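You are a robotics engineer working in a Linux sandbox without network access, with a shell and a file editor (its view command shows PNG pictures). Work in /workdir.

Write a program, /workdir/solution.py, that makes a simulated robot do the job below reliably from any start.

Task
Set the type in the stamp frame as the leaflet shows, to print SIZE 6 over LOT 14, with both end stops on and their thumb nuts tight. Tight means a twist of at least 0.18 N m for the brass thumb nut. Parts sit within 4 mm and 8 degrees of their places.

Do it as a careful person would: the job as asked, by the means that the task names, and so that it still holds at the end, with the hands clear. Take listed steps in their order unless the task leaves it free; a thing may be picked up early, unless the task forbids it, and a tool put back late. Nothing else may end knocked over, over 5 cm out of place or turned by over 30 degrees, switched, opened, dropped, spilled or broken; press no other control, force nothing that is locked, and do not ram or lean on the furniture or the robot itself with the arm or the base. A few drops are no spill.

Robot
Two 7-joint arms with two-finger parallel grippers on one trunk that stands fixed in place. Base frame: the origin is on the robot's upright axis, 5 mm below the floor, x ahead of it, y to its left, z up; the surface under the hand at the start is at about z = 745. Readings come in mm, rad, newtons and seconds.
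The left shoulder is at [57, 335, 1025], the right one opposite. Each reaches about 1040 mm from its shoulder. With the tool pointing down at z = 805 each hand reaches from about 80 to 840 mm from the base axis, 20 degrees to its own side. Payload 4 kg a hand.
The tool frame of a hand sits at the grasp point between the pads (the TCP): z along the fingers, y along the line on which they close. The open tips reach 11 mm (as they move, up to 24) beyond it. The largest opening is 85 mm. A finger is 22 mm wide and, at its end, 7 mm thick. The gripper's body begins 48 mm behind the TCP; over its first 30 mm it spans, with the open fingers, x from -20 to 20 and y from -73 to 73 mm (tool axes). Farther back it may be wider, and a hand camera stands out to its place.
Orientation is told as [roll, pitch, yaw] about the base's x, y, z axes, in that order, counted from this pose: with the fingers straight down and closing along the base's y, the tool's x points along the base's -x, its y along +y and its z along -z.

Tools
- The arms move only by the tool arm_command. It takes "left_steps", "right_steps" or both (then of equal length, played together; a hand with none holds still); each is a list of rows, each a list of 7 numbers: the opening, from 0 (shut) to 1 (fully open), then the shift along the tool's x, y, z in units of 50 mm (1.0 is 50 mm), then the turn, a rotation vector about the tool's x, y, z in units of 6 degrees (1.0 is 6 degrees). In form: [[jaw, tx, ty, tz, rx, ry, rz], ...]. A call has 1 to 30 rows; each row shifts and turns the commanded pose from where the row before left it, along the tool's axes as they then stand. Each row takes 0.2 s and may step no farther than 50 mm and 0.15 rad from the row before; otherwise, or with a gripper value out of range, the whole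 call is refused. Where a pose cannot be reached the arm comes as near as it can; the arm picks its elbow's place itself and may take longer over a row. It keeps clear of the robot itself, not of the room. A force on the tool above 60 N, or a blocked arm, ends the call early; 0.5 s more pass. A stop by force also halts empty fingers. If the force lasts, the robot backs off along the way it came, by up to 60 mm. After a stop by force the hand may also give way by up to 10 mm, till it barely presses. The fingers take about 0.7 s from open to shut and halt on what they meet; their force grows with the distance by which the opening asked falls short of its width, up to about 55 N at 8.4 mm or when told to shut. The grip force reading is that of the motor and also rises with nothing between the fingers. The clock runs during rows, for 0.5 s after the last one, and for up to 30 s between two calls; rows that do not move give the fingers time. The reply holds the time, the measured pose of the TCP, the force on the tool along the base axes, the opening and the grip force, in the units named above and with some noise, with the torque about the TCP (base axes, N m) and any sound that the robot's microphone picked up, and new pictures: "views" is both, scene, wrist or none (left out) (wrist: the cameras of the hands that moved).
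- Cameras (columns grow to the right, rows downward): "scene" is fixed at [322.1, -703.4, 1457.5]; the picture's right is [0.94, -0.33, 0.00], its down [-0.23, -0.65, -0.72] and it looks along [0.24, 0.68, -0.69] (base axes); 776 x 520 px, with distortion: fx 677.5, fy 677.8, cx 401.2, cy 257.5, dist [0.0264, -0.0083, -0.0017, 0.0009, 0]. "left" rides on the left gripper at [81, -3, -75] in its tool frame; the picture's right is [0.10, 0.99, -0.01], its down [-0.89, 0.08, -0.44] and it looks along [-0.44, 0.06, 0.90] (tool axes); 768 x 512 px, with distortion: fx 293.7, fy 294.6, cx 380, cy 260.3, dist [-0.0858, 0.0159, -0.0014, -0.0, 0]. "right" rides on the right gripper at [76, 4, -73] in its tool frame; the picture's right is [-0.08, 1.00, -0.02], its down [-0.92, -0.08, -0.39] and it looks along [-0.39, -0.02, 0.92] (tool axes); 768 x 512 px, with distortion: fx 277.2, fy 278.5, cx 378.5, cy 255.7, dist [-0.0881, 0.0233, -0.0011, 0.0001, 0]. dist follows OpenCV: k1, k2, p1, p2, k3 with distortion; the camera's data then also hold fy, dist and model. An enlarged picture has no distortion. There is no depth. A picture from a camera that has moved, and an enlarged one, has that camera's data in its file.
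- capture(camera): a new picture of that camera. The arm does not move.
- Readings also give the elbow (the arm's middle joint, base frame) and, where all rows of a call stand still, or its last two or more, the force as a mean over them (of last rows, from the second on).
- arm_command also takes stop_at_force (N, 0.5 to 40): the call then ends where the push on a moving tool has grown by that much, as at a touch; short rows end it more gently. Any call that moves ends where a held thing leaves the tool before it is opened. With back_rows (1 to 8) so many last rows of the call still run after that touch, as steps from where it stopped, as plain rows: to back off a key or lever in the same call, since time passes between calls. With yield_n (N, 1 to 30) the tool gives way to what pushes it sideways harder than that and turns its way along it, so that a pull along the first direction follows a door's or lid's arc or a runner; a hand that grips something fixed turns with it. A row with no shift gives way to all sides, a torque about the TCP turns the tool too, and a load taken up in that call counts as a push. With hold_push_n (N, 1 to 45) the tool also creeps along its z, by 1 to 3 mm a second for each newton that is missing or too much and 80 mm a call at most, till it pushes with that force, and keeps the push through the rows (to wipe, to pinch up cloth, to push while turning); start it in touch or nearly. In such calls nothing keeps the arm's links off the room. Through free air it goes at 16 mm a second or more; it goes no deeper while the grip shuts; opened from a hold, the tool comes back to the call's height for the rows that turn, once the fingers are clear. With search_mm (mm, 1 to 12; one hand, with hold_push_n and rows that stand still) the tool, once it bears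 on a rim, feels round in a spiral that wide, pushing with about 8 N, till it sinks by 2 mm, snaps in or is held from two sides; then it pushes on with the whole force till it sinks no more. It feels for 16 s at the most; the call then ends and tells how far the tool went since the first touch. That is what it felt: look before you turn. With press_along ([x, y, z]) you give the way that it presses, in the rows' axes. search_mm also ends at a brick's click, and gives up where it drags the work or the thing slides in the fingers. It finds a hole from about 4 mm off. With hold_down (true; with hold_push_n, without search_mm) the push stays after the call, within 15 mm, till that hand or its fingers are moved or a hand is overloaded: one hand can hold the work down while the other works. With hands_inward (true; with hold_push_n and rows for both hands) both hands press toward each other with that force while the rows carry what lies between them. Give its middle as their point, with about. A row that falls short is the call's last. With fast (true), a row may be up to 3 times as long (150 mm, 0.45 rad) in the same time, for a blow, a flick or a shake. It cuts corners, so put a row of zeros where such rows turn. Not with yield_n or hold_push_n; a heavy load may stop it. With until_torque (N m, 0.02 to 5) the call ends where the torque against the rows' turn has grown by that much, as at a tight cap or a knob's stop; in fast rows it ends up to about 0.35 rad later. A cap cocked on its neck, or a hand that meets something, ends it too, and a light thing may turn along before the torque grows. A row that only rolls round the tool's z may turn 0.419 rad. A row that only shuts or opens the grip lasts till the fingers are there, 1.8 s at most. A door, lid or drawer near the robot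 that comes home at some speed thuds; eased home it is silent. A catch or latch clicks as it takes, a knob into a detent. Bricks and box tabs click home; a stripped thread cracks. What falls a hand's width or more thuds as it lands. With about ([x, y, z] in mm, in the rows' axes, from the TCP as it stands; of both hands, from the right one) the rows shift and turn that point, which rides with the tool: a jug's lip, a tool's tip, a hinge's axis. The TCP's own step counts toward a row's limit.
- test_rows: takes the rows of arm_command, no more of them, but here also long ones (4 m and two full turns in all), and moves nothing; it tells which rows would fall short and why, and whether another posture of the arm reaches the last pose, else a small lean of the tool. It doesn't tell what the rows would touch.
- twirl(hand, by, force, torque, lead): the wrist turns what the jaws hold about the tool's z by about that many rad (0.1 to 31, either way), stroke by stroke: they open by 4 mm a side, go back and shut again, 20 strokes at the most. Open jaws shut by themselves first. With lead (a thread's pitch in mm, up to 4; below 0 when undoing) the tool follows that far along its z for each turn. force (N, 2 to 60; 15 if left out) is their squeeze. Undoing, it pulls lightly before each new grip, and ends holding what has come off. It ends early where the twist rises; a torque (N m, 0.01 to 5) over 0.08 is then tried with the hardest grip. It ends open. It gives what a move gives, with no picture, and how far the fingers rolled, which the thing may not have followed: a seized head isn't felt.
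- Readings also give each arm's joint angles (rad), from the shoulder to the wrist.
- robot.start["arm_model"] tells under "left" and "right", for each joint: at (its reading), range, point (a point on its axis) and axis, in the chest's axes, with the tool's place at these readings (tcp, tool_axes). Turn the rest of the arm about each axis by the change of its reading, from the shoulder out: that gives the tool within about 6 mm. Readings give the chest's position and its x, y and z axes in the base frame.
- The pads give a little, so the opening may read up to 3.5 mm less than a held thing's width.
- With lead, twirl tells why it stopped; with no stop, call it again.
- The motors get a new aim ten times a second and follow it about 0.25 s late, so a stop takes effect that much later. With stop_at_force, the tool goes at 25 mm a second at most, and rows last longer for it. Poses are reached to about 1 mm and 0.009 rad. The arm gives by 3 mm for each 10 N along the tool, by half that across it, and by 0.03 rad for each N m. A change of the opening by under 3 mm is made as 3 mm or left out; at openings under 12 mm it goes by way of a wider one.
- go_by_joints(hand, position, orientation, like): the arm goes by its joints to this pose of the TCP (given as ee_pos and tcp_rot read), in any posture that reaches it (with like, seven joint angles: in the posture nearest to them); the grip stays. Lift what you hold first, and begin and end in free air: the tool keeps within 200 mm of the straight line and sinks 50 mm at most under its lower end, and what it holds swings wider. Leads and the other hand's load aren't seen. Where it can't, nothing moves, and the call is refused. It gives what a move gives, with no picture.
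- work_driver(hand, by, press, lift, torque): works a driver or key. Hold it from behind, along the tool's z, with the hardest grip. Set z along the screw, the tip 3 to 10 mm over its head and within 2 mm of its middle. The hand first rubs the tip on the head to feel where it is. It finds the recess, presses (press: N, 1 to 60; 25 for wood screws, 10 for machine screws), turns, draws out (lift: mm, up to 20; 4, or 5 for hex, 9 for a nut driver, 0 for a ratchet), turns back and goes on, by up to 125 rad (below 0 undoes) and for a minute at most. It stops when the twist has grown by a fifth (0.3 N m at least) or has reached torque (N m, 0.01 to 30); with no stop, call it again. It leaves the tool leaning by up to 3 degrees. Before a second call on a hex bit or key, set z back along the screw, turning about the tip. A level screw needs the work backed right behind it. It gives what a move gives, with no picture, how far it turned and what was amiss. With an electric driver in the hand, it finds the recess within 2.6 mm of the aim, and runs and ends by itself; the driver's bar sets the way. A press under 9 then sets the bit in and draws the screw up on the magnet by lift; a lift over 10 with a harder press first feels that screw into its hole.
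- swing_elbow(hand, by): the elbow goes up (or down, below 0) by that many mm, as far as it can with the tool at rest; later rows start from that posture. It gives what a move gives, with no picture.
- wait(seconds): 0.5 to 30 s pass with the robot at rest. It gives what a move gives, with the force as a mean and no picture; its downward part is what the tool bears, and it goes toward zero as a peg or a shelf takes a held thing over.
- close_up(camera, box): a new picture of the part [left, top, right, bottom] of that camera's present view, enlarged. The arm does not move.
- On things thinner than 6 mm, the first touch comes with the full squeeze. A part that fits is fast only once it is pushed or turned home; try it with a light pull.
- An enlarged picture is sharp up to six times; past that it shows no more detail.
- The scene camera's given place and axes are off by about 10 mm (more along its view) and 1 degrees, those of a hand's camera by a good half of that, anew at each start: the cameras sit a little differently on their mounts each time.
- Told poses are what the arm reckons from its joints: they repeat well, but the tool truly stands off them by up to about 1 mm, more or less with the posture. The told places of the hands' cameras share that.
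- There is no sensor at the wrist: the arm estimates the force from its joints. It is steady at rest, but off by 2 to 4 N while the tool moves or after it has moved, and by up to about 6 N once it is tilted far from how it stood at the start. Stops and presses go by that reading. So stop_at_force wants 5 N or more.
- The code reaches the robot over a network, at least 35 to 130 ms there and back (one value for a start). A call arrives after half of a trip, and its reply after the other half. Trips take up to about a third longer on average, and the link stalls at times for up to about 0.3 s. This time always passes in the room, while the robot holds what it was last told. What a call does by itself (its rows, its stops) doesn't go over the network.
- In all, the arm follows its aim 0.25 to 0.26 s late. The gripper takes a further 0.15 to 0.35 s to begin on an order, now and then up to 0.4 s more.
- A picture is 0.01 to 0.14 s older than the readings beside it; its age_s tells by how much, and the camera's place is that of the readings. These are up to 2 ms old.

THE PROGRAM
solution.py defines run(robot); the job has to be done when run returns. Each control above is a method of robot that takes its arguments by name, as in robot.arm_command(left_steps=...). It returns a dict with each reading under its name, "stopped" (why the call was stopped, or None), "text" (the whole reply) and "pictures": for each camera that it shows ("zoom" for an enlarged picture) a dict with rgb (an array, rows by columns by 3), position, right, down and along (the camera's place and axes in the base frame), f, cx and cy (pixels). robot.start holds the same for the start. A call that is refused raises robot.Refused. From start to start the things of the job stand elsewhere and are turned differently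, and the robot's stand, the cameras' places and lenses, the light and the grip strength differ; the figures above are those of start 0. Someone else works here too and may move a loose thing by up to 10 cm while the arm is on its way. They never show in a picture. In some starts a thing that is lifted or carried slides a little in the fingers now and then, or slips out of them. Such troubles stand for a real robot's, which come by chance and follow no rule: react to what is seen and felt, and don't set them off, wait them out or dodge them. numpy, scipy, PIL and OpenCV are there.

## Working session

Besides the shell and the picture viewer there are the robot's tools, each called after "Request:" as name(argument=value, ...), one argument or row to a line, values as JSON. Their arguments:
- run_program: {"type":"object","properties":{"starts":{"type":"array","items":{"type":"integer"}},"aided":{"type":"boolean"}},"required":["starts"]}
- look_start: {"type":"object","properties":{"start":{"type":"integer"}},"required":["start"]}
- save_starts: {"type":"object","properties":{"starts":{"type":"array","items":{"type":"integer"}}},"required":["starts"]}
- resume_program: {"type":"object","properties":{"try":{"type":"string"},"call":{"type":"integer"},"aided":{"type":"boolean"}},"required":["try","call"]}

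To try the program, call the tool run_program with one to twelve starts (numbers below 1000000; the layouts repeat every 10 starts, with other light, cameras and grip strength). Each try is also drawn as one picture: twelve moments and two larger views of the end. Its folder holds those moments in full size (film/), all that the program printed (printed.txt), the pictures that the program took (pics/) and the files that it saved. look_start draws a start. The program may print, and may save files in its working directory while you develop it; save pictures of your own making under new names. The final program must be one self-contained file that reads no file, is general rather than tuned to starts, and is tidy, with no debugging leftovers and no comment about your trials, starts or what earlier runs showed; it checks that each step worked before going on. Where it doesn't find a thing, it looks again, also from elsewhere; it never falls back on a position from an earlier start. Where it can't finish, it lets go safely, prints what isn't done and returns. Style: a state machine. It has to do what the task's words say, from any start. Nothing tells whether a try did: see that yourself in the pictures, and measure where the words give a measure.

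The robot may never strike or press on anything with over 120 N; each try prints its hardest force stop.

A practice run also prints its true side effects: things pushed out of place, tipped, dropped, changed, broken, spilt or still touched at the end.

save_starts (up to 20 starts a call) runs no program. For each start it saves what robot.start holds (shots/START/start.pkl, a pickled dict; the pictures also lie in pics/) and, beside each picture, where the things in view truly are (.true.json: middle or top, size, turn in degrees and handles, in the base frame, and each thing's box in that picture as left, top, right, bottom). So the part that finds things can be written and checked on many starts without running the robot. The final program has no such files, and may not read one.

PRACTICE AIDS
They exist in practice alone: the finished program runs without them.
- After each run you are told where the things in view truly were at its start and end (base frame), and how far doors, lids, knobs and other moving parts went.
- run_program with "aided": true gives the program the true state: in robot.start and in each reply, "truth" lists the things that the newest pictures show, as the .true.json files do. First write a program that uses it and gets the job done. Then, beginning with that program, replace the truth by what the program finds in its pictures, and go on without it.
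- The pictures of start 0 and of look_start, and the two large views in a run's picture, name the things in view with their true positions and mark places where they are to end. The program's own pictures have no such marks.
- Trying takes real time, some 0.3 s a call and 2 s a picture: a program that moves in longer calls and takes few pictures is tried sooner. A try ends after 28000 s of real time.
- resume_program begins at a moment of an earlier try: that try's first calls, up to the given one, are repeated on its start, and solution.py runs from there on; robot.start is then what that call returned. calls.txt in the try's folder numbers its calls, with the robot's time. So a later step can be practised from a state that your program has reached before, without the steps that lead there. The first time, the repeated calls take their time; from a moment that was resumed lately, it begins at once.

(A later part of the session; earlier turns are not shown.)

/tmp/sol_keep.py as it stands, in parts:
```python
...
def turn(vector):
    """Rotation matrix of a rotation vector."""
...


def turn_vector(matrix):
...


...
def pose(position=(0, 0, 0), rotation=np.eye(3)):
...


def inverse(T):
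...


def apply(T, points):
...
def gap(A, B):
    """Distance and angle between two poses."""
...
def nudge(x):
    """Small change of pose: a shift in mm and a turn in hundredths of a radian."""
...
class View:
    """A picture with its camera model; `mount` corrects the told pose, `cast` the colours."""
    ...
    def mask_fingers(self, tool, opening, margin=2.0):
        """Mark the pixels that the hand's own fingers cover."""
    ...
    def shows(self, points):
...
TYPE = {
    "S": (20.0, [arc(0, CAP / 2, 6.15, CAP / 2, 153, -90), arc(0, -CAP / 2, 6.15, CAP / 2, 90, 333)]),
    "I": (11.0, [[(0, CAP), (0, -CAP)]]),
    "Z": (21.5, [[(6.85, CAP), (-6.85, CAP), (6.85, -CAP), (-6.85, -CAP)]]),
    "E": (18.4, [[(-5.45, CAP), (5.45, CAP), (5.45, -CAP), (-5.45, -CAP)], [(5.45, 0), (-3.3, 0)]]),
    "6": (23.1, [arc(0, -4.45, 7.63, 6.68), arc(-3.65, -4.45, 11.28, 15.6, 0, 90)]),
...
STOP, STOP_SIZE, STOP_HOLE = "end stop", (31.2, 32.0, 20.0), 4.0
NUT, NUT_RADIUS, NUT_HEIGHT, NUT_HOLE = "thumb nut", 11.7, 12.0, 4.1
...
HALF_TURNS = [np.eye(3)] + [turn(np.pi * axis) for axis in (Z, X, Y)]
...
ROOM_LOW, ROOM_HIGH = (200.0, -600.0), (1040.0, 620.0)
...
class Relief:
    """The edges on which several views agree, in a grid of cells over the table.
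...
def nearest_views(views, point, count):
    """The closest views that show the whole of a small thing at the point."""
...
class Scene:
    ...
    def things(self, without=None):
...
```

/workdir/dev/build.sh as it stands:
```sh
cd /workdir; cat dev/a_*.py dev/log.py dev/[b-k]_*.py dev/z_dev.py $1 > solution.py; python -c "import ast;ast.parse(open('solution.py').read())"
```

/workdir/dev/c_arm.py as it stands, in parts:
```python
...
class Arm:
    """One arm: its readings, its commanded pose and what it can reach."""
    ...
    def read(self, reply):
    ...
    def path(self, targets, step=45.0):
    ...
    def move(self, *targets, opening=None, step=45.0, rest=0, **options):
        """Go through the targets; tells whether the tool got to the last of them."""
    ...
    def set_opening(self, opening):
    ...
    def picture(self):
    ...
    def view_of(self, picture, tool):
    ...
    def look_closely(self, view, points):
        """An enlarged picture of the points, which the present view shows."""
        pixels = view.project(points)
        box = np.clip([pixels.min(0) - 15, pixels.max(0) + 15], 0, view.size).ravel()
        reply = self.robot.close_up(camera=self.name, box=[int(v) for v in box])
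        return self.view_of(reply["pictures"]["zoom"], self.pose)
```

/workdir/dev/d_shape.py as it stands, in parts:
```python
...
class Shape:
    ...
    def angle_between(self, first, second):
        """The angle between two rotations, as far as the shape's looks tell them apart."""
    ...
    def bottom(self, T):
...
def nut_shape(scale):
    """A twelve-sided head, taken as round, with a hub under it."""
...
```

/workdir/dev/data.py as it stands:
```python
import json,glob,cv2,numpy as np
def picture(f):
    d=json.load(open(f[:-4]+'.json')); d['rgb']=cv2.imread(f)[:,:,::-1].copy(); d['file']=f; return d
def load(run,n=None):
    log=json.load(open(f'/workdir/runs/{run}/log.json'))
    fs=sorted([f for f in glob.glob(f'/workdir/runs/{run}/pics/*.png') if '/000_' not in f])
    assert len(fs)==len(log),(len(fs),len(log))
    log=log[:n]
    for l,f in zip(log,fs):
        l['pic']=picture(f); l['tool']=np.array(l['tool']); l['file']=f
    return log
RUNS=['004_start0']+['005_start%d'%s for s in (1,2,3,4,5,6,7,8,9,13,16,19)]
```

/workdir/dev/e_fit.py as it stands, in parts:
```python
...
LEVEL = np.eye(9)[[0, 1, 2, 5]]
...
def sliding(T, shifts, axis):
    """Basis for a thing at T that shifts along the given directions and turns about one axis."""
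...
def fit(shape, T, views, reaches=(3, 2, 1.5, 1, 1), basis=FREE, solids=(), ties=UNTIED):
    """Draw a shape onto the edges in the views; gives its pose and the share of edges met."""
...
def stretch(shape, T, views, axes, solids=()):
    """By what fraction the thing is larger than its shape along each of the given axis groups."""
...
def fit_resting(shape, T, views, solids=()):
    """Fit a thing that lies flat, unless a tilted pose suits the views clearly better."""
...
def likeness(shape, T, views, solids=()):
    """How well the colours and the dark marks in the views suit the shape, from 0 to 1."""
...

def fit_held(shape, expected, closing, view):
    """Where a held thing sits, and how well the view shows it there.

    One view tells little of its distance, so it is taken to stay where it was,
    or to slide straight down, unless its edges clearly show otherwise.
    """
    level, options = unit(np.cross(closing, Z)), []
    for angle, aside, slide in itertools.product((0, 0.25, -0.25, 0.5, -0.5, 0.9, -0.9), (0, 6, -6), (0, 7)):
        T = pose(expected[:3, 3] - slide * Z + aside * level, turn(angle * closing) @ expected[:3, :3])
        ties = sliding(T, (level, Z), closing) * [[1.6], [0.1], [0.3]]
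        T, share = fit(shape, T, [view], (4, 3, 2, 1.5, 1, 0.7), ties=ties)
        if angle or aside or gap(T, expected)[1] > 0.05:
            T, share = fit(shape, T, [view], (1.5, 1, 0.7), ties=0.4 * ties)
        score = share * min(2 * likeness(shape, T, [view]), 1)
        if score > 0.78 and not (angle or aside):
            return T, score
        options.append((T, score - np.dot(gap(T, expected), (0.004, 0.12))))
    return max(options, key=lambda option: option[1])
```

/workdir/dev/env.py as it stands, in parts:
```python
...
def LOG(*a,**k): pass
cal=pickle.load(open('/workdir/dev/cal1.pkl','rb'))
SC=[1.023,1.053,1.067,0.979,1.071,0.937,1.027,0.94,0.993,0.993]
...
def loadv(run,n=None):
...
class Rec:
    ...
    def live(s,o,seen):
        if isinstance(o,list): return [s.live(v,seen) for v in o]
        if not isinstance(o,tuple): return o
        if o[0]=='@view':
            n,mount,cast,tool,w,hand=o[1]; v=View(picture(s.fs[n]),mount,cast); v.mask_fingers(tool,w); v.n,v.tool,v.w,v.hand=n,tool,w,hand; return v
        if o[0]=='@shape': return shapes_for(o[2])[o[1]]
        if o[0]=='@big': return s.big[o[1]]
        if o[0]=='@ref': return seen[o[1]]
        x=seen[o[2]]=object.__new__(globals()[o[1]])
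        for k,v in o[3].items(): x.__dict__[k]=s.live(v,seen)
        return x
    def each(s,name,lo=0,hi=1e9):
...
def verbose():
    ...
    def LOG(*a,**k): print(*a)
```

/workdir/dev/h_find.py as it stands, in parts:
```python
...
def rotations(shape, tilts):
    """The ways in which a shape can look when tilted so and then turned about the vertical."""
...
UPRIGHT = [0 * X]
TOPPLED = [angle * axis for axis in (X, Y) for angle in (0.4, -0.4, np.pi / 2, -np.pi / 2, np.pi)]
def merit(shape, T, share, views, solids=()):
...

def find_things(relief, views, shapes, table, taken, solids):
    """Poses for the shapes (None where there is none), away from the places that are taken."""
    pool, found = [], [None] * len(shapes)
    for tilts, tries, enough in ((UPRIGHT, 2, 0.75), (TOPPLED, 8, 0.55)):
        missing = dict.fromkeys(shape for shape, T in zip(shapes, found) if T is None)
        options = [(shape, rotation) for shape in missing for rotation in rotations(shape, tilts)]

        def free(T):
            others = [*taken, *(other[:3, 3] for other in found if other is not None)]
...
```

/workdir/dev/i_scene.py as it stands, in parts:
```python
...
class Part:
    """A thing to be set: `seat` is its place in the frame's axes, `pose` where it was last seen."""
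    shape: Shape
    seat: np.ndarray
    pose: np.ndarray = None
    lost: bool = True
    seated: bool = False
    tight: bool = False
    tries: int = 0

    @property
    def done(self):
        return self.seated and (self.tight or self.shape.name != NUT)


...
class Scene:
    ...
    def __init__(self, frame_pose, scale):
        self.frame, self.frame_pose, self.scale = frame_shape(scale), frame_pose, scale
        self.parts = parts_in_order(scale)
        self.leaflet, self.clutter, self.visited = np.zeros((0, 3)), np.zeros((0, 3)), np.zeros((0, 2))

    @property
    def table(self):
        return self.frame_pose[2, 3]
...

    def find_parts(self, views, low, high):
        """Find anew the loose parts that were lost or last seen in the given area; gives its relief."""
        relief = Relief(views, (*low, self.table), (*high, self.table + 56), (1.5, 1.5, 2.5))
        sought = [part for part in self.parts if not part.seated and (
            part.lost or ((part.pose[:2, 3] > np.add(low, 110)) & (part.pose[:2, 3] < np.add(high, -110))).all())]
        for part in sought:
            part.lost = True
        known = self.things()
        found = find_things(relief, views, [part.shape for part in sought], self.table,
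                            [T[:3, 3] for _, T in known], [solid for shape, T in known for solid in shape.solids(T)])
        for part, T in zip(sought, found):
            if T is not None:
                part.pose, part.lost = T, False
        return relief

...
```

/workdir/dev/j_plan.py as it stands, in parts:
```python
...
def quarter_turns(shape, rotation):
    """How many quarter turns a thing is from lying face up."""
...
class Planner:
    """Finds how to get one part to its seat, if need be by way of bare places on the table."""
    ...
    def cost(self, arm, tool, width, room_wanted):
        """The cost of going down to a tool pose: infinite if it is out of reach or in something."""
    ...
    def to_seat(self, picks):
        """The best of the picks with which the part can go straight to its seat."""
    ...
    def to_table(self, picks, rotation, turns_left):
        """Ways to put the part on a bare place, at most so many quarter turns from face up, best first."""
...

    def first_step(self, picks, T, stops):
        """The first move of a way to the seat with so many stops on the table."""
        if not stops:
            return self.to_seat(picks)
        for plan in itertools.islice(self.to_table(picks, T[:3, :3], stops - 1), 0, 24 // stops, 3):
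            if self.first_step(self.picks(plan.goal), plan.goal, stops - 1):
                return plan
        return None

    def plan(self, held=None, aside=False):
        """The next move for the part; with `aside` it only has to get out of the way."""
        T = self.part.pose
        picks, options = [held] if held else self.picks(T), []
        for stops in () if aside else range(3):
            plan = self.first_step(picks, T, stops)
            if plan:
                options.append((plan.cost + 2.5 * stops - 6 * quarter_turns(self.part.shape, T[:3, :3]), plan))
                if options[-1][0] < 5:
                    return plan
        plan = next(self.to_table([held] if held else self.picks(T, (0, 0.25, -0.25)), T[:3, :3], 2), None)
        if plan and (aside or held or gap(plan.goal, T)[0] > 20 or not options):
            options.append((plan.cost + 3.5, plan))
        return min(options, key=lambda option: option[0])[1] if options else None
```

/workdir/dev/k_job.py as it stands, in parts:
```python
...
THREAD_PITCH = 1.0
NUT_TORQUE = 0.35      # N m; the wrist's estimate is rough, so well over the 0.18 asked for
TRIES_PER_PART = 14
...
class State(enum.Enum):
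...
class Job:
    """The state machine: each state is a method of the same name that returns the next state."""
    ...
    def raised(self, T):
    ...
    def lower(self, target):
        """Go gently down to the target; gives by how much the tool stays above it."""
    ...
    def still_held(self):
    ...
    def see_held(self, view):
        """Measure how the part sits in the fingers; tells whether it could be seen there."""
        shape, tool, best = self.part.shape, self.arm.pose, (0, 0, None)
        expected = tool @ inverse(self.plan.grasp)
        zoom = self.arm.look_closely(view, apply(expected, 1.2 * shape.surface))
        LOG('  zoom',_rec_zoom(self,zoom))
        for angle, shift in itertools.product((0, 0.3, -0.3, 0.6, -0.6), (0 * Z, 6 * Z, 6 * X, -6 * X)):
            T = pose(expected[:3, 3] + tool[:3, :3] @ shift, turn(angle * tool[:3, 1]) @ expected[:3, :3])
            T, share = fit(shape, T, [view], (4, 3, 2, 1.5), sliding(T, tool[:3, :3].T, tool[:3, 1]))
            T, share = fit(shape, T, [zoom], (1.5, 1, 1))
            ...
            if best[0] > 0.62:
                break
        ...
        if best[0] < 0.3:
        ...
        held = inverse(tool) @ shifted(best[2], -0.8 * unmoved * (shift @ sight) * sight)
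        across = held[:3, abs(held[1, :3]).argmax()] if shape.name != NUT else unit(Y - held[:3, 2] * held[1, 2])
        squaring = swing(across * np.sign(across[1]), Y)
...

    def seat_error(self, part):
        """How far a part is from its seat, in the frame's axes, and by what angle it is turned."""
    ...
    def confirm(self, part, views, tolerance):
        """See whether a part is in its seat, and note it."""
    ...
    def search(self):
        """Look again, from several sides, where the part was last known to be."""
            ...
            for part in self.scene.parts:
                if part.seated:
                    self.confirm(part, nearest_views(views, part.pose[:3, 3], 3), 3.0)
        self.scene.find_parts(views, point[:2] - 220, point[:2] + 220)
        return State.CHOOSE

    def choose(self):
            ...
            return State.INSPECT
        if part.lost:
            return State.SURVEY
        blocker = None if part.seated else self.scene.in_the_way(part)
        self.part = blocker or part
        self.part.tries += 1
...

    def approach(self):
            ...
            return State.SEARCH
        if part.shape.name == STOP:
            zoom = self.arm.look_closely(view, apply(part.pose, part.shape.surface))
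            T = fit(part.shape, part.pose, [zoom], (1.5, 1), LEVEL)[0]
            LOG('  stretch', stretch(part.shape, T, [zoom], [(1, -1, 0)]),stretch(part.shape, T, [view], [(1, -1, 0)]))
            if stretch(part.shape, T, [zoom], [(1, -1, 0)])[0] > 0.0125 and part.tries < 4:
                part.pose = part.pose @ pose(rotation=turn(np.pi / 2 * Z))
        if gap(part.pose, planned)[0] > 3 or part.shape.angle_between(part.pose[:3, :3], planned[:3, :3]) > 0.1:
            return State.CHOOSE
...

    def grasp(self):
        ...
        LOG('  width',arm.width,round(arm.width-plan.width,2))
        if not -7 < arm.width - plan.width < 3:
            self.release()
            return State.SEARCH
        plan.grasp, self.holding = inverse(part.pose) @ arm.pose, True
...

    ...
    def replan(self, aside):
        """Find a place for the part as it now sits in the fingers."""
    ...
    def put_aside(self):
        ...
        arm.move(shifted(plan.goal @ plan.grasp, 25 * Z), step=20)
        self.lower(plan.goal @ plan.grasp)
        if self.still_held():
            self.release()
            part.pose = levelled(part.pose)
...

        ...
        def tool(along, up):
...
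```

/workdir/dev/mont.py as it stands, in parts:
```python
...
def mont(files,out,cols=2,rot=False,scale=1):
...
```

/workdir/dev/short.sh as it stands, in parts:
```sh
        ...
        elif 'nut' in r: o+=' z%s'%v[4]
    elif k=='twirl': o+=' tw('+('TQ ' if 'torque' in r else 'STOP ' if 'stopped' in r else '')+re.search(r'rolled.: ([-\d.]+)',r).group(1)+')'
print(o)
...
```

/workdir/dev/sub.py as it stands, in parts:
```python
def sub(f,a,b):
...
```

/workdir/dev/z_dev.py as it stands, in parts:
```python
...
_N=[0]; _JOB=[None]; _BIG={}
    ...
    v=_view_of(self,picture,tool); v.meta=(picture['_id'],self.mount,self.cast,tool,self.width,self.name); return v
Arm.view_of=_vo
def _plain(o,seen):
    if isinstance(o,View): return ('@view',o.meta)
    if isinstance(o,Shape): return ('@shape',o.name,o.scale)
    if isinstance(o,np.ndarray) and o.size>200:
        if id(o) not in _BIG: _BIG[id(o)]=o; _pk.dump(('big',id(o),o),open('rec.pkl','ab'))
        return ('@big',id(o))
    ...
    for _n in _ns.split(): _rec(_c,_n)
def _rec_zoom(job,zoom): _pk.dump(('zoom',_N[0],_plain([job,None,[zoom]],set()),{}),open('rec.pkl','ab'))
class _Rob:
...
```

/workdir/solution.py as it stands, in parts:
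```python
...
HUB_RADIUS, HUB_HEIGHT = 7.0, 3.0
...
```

```bash
cd /workdir && python - <<'E'
exec(open('/workdir/dev/sub.py').read())
sub('e_fit.py','if score > 0.78 and not (angle or aside):','if score > min(0.64 + 0.03 * gap(T, expected)[0], 0.8) and not (angle or aside):')
sub('e_fit.py','score - np.dot(gap(T, expected), (0.004, 0.12))))','score - np.dot(gap(T, expected), (0.004, 0.12)) - 0.05 * bool(angle or aside)))')
s=open('dev/k_job.py').read()
a=s.index('        shape, tool, best = '); b=s.index('        across = held[')
s=s[:a]+'''        shape, tool = self.part.shape, self.arm.pose
        expected = tool @ inverse(self.plan.grasp)
        zoom = self.arm.look_closely(view, apply(expected, 1.3 * shape.surface))
        LOG('  zoom',_rec_zoom(self,zoom))
        T, score = fit_held(shape, expected, tool[:3, 1], zoom)
        LOG('  held',round(score,2),round(score,2),((T[:3,3]-expected[:3,3])@tool[:3,:3]).round(1),(turn_vector(T[:3,:3]@expected[:3,:3].T)@tool[:3,:3]).round(3))
        if score < 0.5:
            return False
        held = inverse(tool) @ T
'''+s[b:]
open('dev/k_job.py','w').write(s)
sub('c_arm.py','''        """An enlarged picture of the points, which the present view shows."""''','''        """An enlarged picture of points that the present view shows clear of the fingers."""''')
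sub('c_arm.py','return self.view_of(reply["pictures"]["zoom"], self.pose)','return View(reply["pictures"]["zoom"], self.mount, self.cast)')
sub('z_dev.py','Arm.view_of=_vo\n','''Arm.view_of=_vo
_lc=Arm.look_closely
def _lcl(self,*a):
    v=_lc(self,*a); v.meta=(_N[0]-1,self.mount,self.cast,self.pose,self.width,self.name); return v
Arm.look_closely=_lcl
''')
sub('env.py',"v.mask_fingers(tool,w); v.n","'zoom' in s.fs[n] or v.mask_fingers(tool,w); v.n")
# planner: whole-way costs
s=open('dev/j_plan.py').read()
a=s.index('    def first_step')
s=s[:a]+'''    def first_step(self, picks, T, stops):
        """The first move of a way to the seat with so many stops on the table, at the whole way's cost."""
        if not stops:
            return self.to_seat(picks)
        for plan in itertools.islice(self.to_table(picks, T[:3, :3], stops - 1), 0, 24 // stops, 3):
            onward = self.first_step(self.picks(plan.goal), plan.goal, stops - 1)
            if onward:
                plan.cost += onward.cost
                return plan
        return None

    def plan(self, held=None, aside=False):
        """The next move for the part; with `aside` it only has to get out of the way."""
        T, options = self.part.pose, []
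        if not aside:
            picks, turns = [held] if held else self.picks(T), quarter_turns(self.part.shape, T[:3, :3])
            for stops in range(turns, min(turns + 2, 3)):
                options += filter(None, [self.first_step(picks, T, stops)])
                if options and options[0].cost < 5 + 8 * turns:
                    break
        if options:
            return min(options, key=lambda plan: plan.cost)
        return next(self.to_table([held] if held else self.picks(T, (0, 0.25, -0.25)), T[:3, :3], 2), None)


'''
open('dev/j_plan.py','w').write(s)
sub('k_job.py','''        self.lower(plan.goal @ plan.grasp)
        if self.still_held():
''','''        if self.lower(plan.goal @ plan.grasp) > 8 and self.still_held():
            self.scene.clutter = np.r_[self.scene.clutter, plan.goal[None, :3, 3]]
            return self.replan(aside=True)
        if self.still_held():
''')
sub('k_job.py','''                if part.seated:
                    self.confirm(part, nearest_views(views, part.pose[:3, 3], 3), 3.0)
''','''                if part.seated or (part is self.part and np.linalg.norm(self.seat_error(part)[0]) < 10):
                    self.confirm(part, nearest_views(views, part.pose[:3, 3], 3), 3.0)
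''')
sub('k_job.py','NUT_TORQUE = 0.35 ','NUT_TORQUE = 0.4  ')
E
cat > /tmp/t.py <<'E'
exec(open('dev/env.py').read())
ims=[]
for s in range(20):
    im=cv2.imread(glob.glob(f'shots/{s}/pics/*scene.png')[0]); ims.append(im)
sift=cv2.SIFT_create(); ref=ims[0]; m=np.zeros(ref.shape[:2],np.uint8); q=np.float32([(591,8),(758,140),(597,322),(487,158)]); cv2.fillConvexPoly(m,q.astype(int),1)
H0=cv2.getPerspectiveTransform(q,np.float32([(0,0),(250,0),(250,180),(0,180)]))
out=[]
for run in RUNS:
    L=loadv(run); sc=None
    best=None
    if 'k0' not in globals():
        big=cv2.warpPerspective(ref,np.diag([2,2,1])@H0,(500,360)); k0,d0=sift.detectAndCompute(big,None)
    for im in [l['pic']['rgb'][:,:,::-1].copy() for l in L[:14]]+[ims[int(run.split('start')[1])]]:
        k,d=sift.detectAndCompute(im,None)
        g=[a for a,b in cv2.BFMatcher().knnMatch(d,d0,k=2) if a.distance<0.8*b.distance]
        if len(g)<8: continue
        H,inl=cv2.findHomography(np.float32([k[a.queryIdx].pt for a in g]),np.float32([k0[a.trainIdx].pt for a in g]),cv2.RANSAC,5)
        if H is not None and len({g[i].trainIdx for i in np.nonzero(inl)[0]})>(best[0] if best else 0): best=(len({g[i].trainIdx for i in np.nonzero(inl)[0]}),cv2.warpPerspective(im,H,(500,360)))
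    out.append(best[1])
mont(out,'v/a.png',5,scale=0.52)
E
python /tmp/t.py
```

```text
(no output)
```

View /workdir/v/a.png

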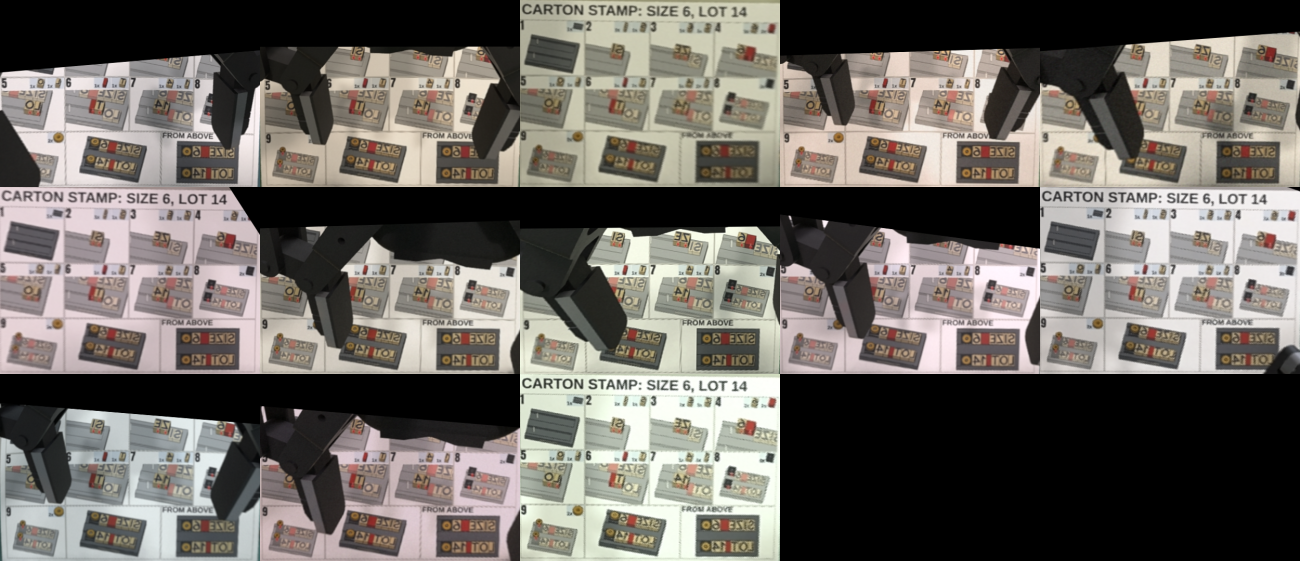

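```bash
cd /workdir && cat > /tmp/t.py <<'E'
exec(open('dev/env.py').read())
def both(sh,T,vs):
    o=[]
    for G in (T,T@pose(3*Z,HALF_TURNS[2])):
        G,share=fit_resting(sh,G,vs); o.append('%.2f %.2f z%.1f t%.2f'%(share,likeness(sh,G,vs),sh.bottom(G)-tab,np.arccos(min(1,abs(G[2,2])))))
    return o
th=pickle.load(open('dev/things.pkl','rb')); fr=pickle.load(open('dev/frames.pkl','rb'))
for run in RUNS:
    L=loadv(run,14); vs=[l['v'] for l in L]; sh=nut_shape(SC[int(run[-1])]); tab=fr[run][0][2,3]
    for x in th[run][-2:]:
        T=x if isinstance(x,np.ndarray) else x[-1]
        if T[2,2]<0: T=T@pose(rotation=HALF_TURNS[2])
        print(run,both(sh,T,nearest_views(vs,T[:3,3],6)))
    if run==RUNS[0]:
        l=[l for l in L if l['hand']=='right'][0]; C=inverse(l['tool'])@l['v'].told
        for ns in ((457,459,461,463,466),(485,487,489,491,493,495,497),(500,502,504,506,508)):
            vs=[]
            for n in ns:
                v=View(picture(f'runs/011_start0/pics/{n}_right.png'),nudge(cal['004_start0','right'])); v.mask_fingers(v.told@inverse(C),85); vs.append(v)
            print('FLIPPED',both(sh,pose((544,150,754)),nearest_views(vs,np.array((544,150,754.)),6)))
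E
python /tmp/t.py
```

```text
004_start0 ['0.25 0.01 z21.0 t0.00', '0.24 0.02 z10.6 t0.00']
004_start0 ['0.59 0.85 z6.6 t0.00', '0.51 0.82 z9.6 t0.00']
FLIPPED ['0.59 0.76 z2.3 t0.00', '0.56 0.77 z5.1 t0.00']
FLIPPED ['0.52 0.72 z2.2 t0.00', '0.50 0.75 z5.2 t0.14']
FLIPPED ['0.58 0.75 z0.6 t0.00', '0.56 0.77 z4.1 t0.00']
005_start1 ['0.24 0.02 z10.9 t0.00', '0.27 0.02 z17.2 t0.00']
005_start1 ['0.57 0.82 z-0.7 t0.00', '0.50 0.81 z2.6 t0.00']
005_start2 ['0.21 0.01 z9.5 t0.00', '0.24 0.01 z-0.2 t0.00']
005_start2 ['0.62 0.84 z8.5 t0.00', '0.53 0.82 z11.8 t0.00']
005_start3 ['0.22 0.01 z0.7 t0.00', '0.22 0.01 z2.5 t0.00']
005_start3 ['0.62 0.85 z-0.7 t0.00', '0.53 0.82 z2.2 t0.00']
005_start4 ['0.28 0.01 z20.3 t0.00', '0.26 0.01 z16.7 t0.00']
005_start4 ['0.60 0.85 z1.3 t0.00', '0.52 0.83 z4.5 t0.00']
005_start5 ['0.28 0.02 z11.8 t1.57', '0.28 0.05 z15.9 t1.57']
005_start5 ['0.63 0.83 z-0.3 t0.00', '0.55 0.80 z2.6 t0.00']
005_start6 ['0.26 0.01 z5.4 t0.00', '0.25 0.01 z1.6 t0.00']
005_start6 ['0.66 0.85 z9.8 t0.00', '0.56 0.82 z12.9 t0.00']
005_start7 ['0.32 0.02 z15.0 t0.00', '0.20 0.02 z7.5 t0.00']
005_start7 ['0.60 0.84 z-0.9 t0.00', '0.53 0.82 z2.1 t0.00']
005_start8 ['0.24 0.02 z8.8 t0.00', '0.30 0.01 z15.6 t1.57']
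005_start8 ['0.65 0.85 z8.9 t0.00', '0.54 0.83 z12.0 t0.00']
005_start9 ['0.28 0.01 z1.7 t0.00', '0.27 0.01 z3.1 t0.00']
005_start9 ['0.57 0.85 z8.5 t0.00', '0.51 0.82 z11.4 t0.00']
005_start13 ['0.18 0.01 z0.2 t0.00', '0.30 0.01 z9.0 t0.00']
005_start13 ['0.56 0.84 z-1.4 t0.00', '0.50 0.82 z1.7 t0.00']
005_start16 ['0.23 0.02 z1.5 t0.00', '0.22 0.01 z2.5 t0.00']
005_start16 ['0.60 0.84 z8.2 t0.00', '0.51 0.82 z11.4 t0.00']
005_start19 ['0.25 0.03 z13.5 t1.57', '0.25 0.02 z21.5 t0.00']
005_start19 ['0.55 0.84 z9.3 t0.00', '0.49 0.83 z12.9 t0.00']
```

```bash
cd /workdir && python - <<'E'
exec(open('/workdir/dev/sub.py').read())
sub('c_arm.py','''of points that the present view shows clear of the fingers."""''','''of the points, which the present view shows."""''')
sub('c_arm.py','return View(reply["pictures"]["zoom"], self.mount, self.cast)','return self.view_of(reply["pictures"]["zoom"], self.pose)')
sub('env.py',"'zoom' in s.fs[n] or v.mask_fingers(tool,w); v.n","v.mask_fingers(tool,w); v.n")
sub('k_job.py',"        LOG('  zoom',_rec_zoom(self,zoom))\n","        zoom.clear[4:-4, 4:-4] = 1  # the pads hide nothing that lies between them\n        LOG('  zoom',_rec_zoom(self,zoom))\n")
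s=open('dev/h_find.py').read()
a=s.index('def find_things')
s=s[:a]+'''def best_face(shape, T, views, solids):
    """Of all the faces on which a toppled block may lie, the pose that suits the views best."""
    options = []
    for rotation in Rotation.create_group("O").as_matrix():
        guess = T @ pose(rotation=rotation)
        guess[2, 3] += (abs(T[2, :3]) - abs(guess[2, :3])) @ shape.half
        guess, share = fit(shape, guess, views, (3, 2, 1.5, 1), sliding(guess, (X, Y, Z), Z), solids)
        options.append((share * likeness(shape, guess, views, solids), guess))
    return max(options, key=lambda option: option[0])[1]


def find_things(relief, views, shapes, plausible, solids):
    """Poses for the shapes, or None where there is none."""
    pool, found = [], [None] * len(shapes)

    def free(shape, T):
        return all(gap(T, other)[0] > 11 for other in found if other is not None) and plausible(shape, T)

    for tilts, tries, enough in ((UPRIGHT, 2, 0.78), (TOPPLED, 8, 0.55)):
        missing = dict.fromkeys(shape for shape, T in zip(shapes, found) if T is None)
        options = [(shape, rotation) for shape in missing for rotation in rotations(shape, tilts)]
        rankings = relief.search(options, 60) if options else []
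        rankings = (ranking for ranking in rankings if any(free(shape, T) for _, shape, T in ranking[:3]))
        for ranking in itertools.islice(rankings, len(missing) + 6):
            tried = []
            for _, shape, T in ranking:
                if len(tried) < tries and not any(shape is other and shape.angle_between(T[:3, :3], rotation) < 0.5
                                                  for other, rotation in tried):
                    tried.append((shape, T[:3, :3]))
                    near = nearest_views(views, T[:3, 3], 6)
                    if len(near) >= 2:
                        T, share = fit_resting(shape, T, near, solids)
                        pool.append((merit(shape, T, share, near, solids), shape, T, near))
        for score, shape, T, near in sorted(pool, key=lambda option: -option[0]):
            wanted = [i for i, other in enumerate(shapes) if other is shape and found[i] is None]
            if score > enough and wanted and free(shape, T):
                found[wanted[0]] = best_face(shape, T, near, solids) if shape.name in TYPE and T[2, 2] < 0.7 else T
    LOG('pool',[(p[1].name[:4],round(p[0],2),p[2][:3,3].round().astype(int),round(p[2][2,2],1)) for p in sorted(pool,key=lambda p:-p[0])[:len(shapes)+4]],[T is not None for T in found])
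    return found


'''
open('dev/h_find.py','w').write(s)
sub('i_scene.py','''        known = self.things()
        found = find_things(relief, views, [part.shape for part in sought], self.table,
                            [T[:3, 3] for _, T in known], [solid for shape, T in known for solid in shape.solids(T)])
''','''        solids = [solid for shape, T in self.things() for solid in shape.solids(T)]
        found = find_things(relief, views, [part.shape for part in sought], self.plausible, solids)
''')
sub('i_scene.py','''    def find_parts(self''','''    def plausible(self, shape, T):
        """Whether a thing can lie so: inside nothing, and on the table, a board or another thing."""
        def depth(points):
            return max(((half - abs(apply(inverse(S) @ T, points))).min(1).max() for S, half in solids), default=-99)

        solids, height = self.solids(T[:3, 3]), shape.bottom(T) - self.table
        return (height > -4 and depth(0.4 * shape.surface) < 1 and (height < 14 or depth(shape.surface) > -4)
                and all(np.linalg.norm(T[:3, 3] - place) > 8 for place in self.empty_places))

    def find_parts(self''')
sub('i_scene.py','''np.zeros((0, 2))

''','''np.zeros((0, 2))
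        self.empty_places = []

''')
sub('i_scene.py','Relief(views, (*low, self.table), (*high, self.table + 56)','Relief(views, (*np.maximum(low, ROOM_LOW), self.table), (*high, self.table + 80)')
sub('k_job.py','''        if part.shape.name == STOP:
            zoom = self.arm.look_closely(view, apply(part.pose, part.shape.surface))
            T = fit(part.shape, part.pose, [zoom], (1.5, 1), LEVEL)[0]
            LOG('  stretch', stretch(part.shape, T, [zoom], [(1, -1, 0)]),stretch(part.shape, T, [view], [(1, -1, 0)]))
            if stretch(part.shape, T, [zoom], [(1, -1, 0)])[0] > 0.0125 and part.tries < 4:
                part.pose = part.pose @ pose(rotation=turn(np.pi / 2 * Z))
''','''        if part.shape.name in (STOP, NUT) and not part.way_known:
            zoom = self.arm.look_closely(view, apply(part.pose, part.shape.surface))
            LOG('  zoom',_rec_zoom(self,zoom,'way'))
            part.pose, part.way_known = true_way_round(part.shape, part.pose, zoom), True
''')
sub('z_dev.py',"def _rec_zoom(job,zoom): _pk.dump(('zoom',","def _rec_zoom(job,zoom,k='zoom'): _pk.dump((k,")
sub('i_scene.py','    seated: bool = False\n','    way_known: bool = False\n    seated: bool = False\n')
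sub('i_scene.py','part.pose, part.lost = T, False','part.pose, part.lost, part.way_known = T, False, False')
sub('e_fit.py','def fit_held(','''def true_way_round(shape, T, zoom):
    """Tell from an enlarged view which sides of a stop are the longer ones, or where a nut's hub is."""
    if shape.name == STOP:
        longer = stretch(shape, fit(shape, T, [zoom], (1.5, 1), LEVEL)[0], [zoom], [(1, -1, 0)])[0]
        LOG('  way',round(longer,3))
        return T @ pose(rotation=turn(np.pi / 2 * Z)) if longer > 0.0125 and abs(T[2, 2]) > 0.7 else T
    ways = [T, T @ pose(HUB_HEIGHT * shape.scale * Z, HALF_TURNS[2])]
    shares = [fit(shape, way, [zoom], (2, 1, 0.6), sliding(way, (X, Y, Z), Z))[1]
              + 0.05 * (apply(inverse(way), zoom.eye)[2] < 0) for way in ways]
    LOG('  way',np.round(shares,2),round(T[2,2],1))
    return ways[np.argmax(shares)]


def fit_held(''')
sub('k_job.py','''        if not -7 < arm.width - plan.width < 3:
''','''        if not -7 < arm.width - plan.width < 3:
            self.scene.empty_places += [part.pose[:3, 3]] * (arm.width < 3 and part.tries > 1)
''')
sub('k_job.py','''        if part.lost:
            return State.SURVEY
''','''        if part.lost:
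            return State.SURVEY
        self.surveys = 0
''')
sub('short.sh',"    elif k=='twirl'","    elif k=='way': o+=' way'+r\n    elif k=='DROP': o+=' DROP'+r\n    elif k=='twirl'")
sub('short.sh',"[:150]","[:75]+(' NONE' if 'False' in r else '')")
E
cat > dev/x_drop.py <<'E'

def experiment(job):
    rng=np.random.default_rng(int(abs(job.arm.pose[:3,3]).sum()*10)+job.robot.start['pictures']['scene']['rgb'].sum()%1000)
    carry=Job.carry; count={}
    def c(self):
        n=count.get(id(self.part),0)
        if n<1 and self.plan.final and rng.random()<(1 if self.part.shape.name in (NUT,) else 0.6):
            count[id(self.part)]=n+1
            arm=self.arm; goal=self.scene.frame_pose@self.plan.goal
            P=arm.path([self.raised(arm.aim),self.raised(goal@self.plan.grasp)],30)
            k=rng.integers(2,len(P)); LOG('DROP',k,len(P))
            arm.move(*P[1:k+1]); arm.set_opening(arm.width+12); arm.set_opening(0)
            self.still_held(); return State.SEARCH
        return carry(self)
    Job.carry=c
    def t(self):
        self.part.tight=True; return State.CHOOSE
    Job.tighten=t
    job.run()
E
sh dev/build.sh dev/x_drop.py
cat > /tmp/t.py <<'E'
exec(open('dev/env.py').read()); verbose()
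for run,lo,hi in (('014_start4',0,44),('014_start1',80,150)):
  for n,job,a in Rec(run).each('find_parts',lo,hi):
    job.scene.empty_places=[]; t=time.time(); job.scene.find_parts(*a); print(n,time.time()-t)
    if job.part:
        t=time.time(); p=Planner(job.scene,job.arms,job.part).plan(); print(p.cost,p.width,p.final,time.time()-t)
E
python /tmp/t.py | cut -c1-250
```

```text
pool [('T', 1.0, array([620, 185, 752]), 1.0), ('I', 0.98, array([639, -62, 745]), 1.0), ('O', 0.98, array([ 527, -316,  745]), 1.0), ('E', 0.98, array([577, 292, 745]), 1.0), ('L', 0.98, array([808, 216, 752]), 1.0), ('6', 0.96, array([792,   3, 745
14 12.344829797744751
pool [('I', 0.87, array([355, 101, 739]), -0.0), ('I', 0.6, array([355, 101, 739]), -0.1), ('I', 0.6, array([352, 106, 733]), -1.0), ('I', 0.44, array([247,  26, 784]), 0.0), ('I', 0.3, array([256, -27, 761]), -1.0)] [True]
35 7.451444149017334
15.553992624403849 34.36369912231392 False 2.4805872440338135
pool [('I', 0.92, array([360,  90, 739]), 0.0), ('I', 0.59, array([363,  85, 733]), -1.0), ('I', 0.43, array([536, -18, 745]), 1.0), ('I', 0.41, array([360,  90, 739]), 0.0), ('I', 0.1, array([539, -10, 745]), -1.0)] [True]
44 8.024594783782959
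14.329858082869231 34.36369912231392 False 2.59004282951355
pool [('narr', 0.91, array([683, -39, 752]), -0.0), ('narr', 0.91, array([683, -39, 752]), 0.0), ('narr', 0.83, array([682, -39, 752]), 0.9), ('narr', 0.74, array([683, -39, 752]), 0.9), ('narr', 0.74, array([683, -39, 752]), 0.9)] [True]
89 5.680645942687988
8.950744175540338 21.058962863819374 False 1.750493049621582
pool [('narr', 0.92, array([496, 165, 752]), -0.0), ('narr', 0.92, array([496, 165, 752]), -0.0), ('narr', 0.75, array([497, 165, 753]), 0.9), ('narr', 0.75, array([495, 166, 754]), 0.8), ('narr', 0.74, array([496, 165, 751]), 1.0)] [True]
98 5.988371849060059
7.241830251538928 33.694340582110996 False 1.1629252433776855
pool [('4', 1.0, array([ 695, -202,  764]), 1.0), ('4', 0.5, array([ 694, -202,  764]), 1.0), ('4', 0.06, array([822, -85, 805]), 1.0), ('4', 0.05, array([ 702, -208,  764]), 1.0), ('4', 0.04, array([820, -85, 756]), 1.0)] [True]
124 2.131326198577881
1.0570651950140313 33.694340582110996 True 0.42603087425231934
pool [('end ', 0.89, array([768, 163, 763]), 1.0), ('end ', 0.89, array([768, 163, 763]), 1.0), ('end ', 0.6, array([830, 230, 761]), 1.0), ('end ', 0.6, array([833,  72, 752]), 1.0), ('end ', 0.58, array([830, 230, 761]), 1.0)] [True]
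147 1.5995807647705078
1.9046771734258476 33.694340582110996 True 0.3240666389465332
```

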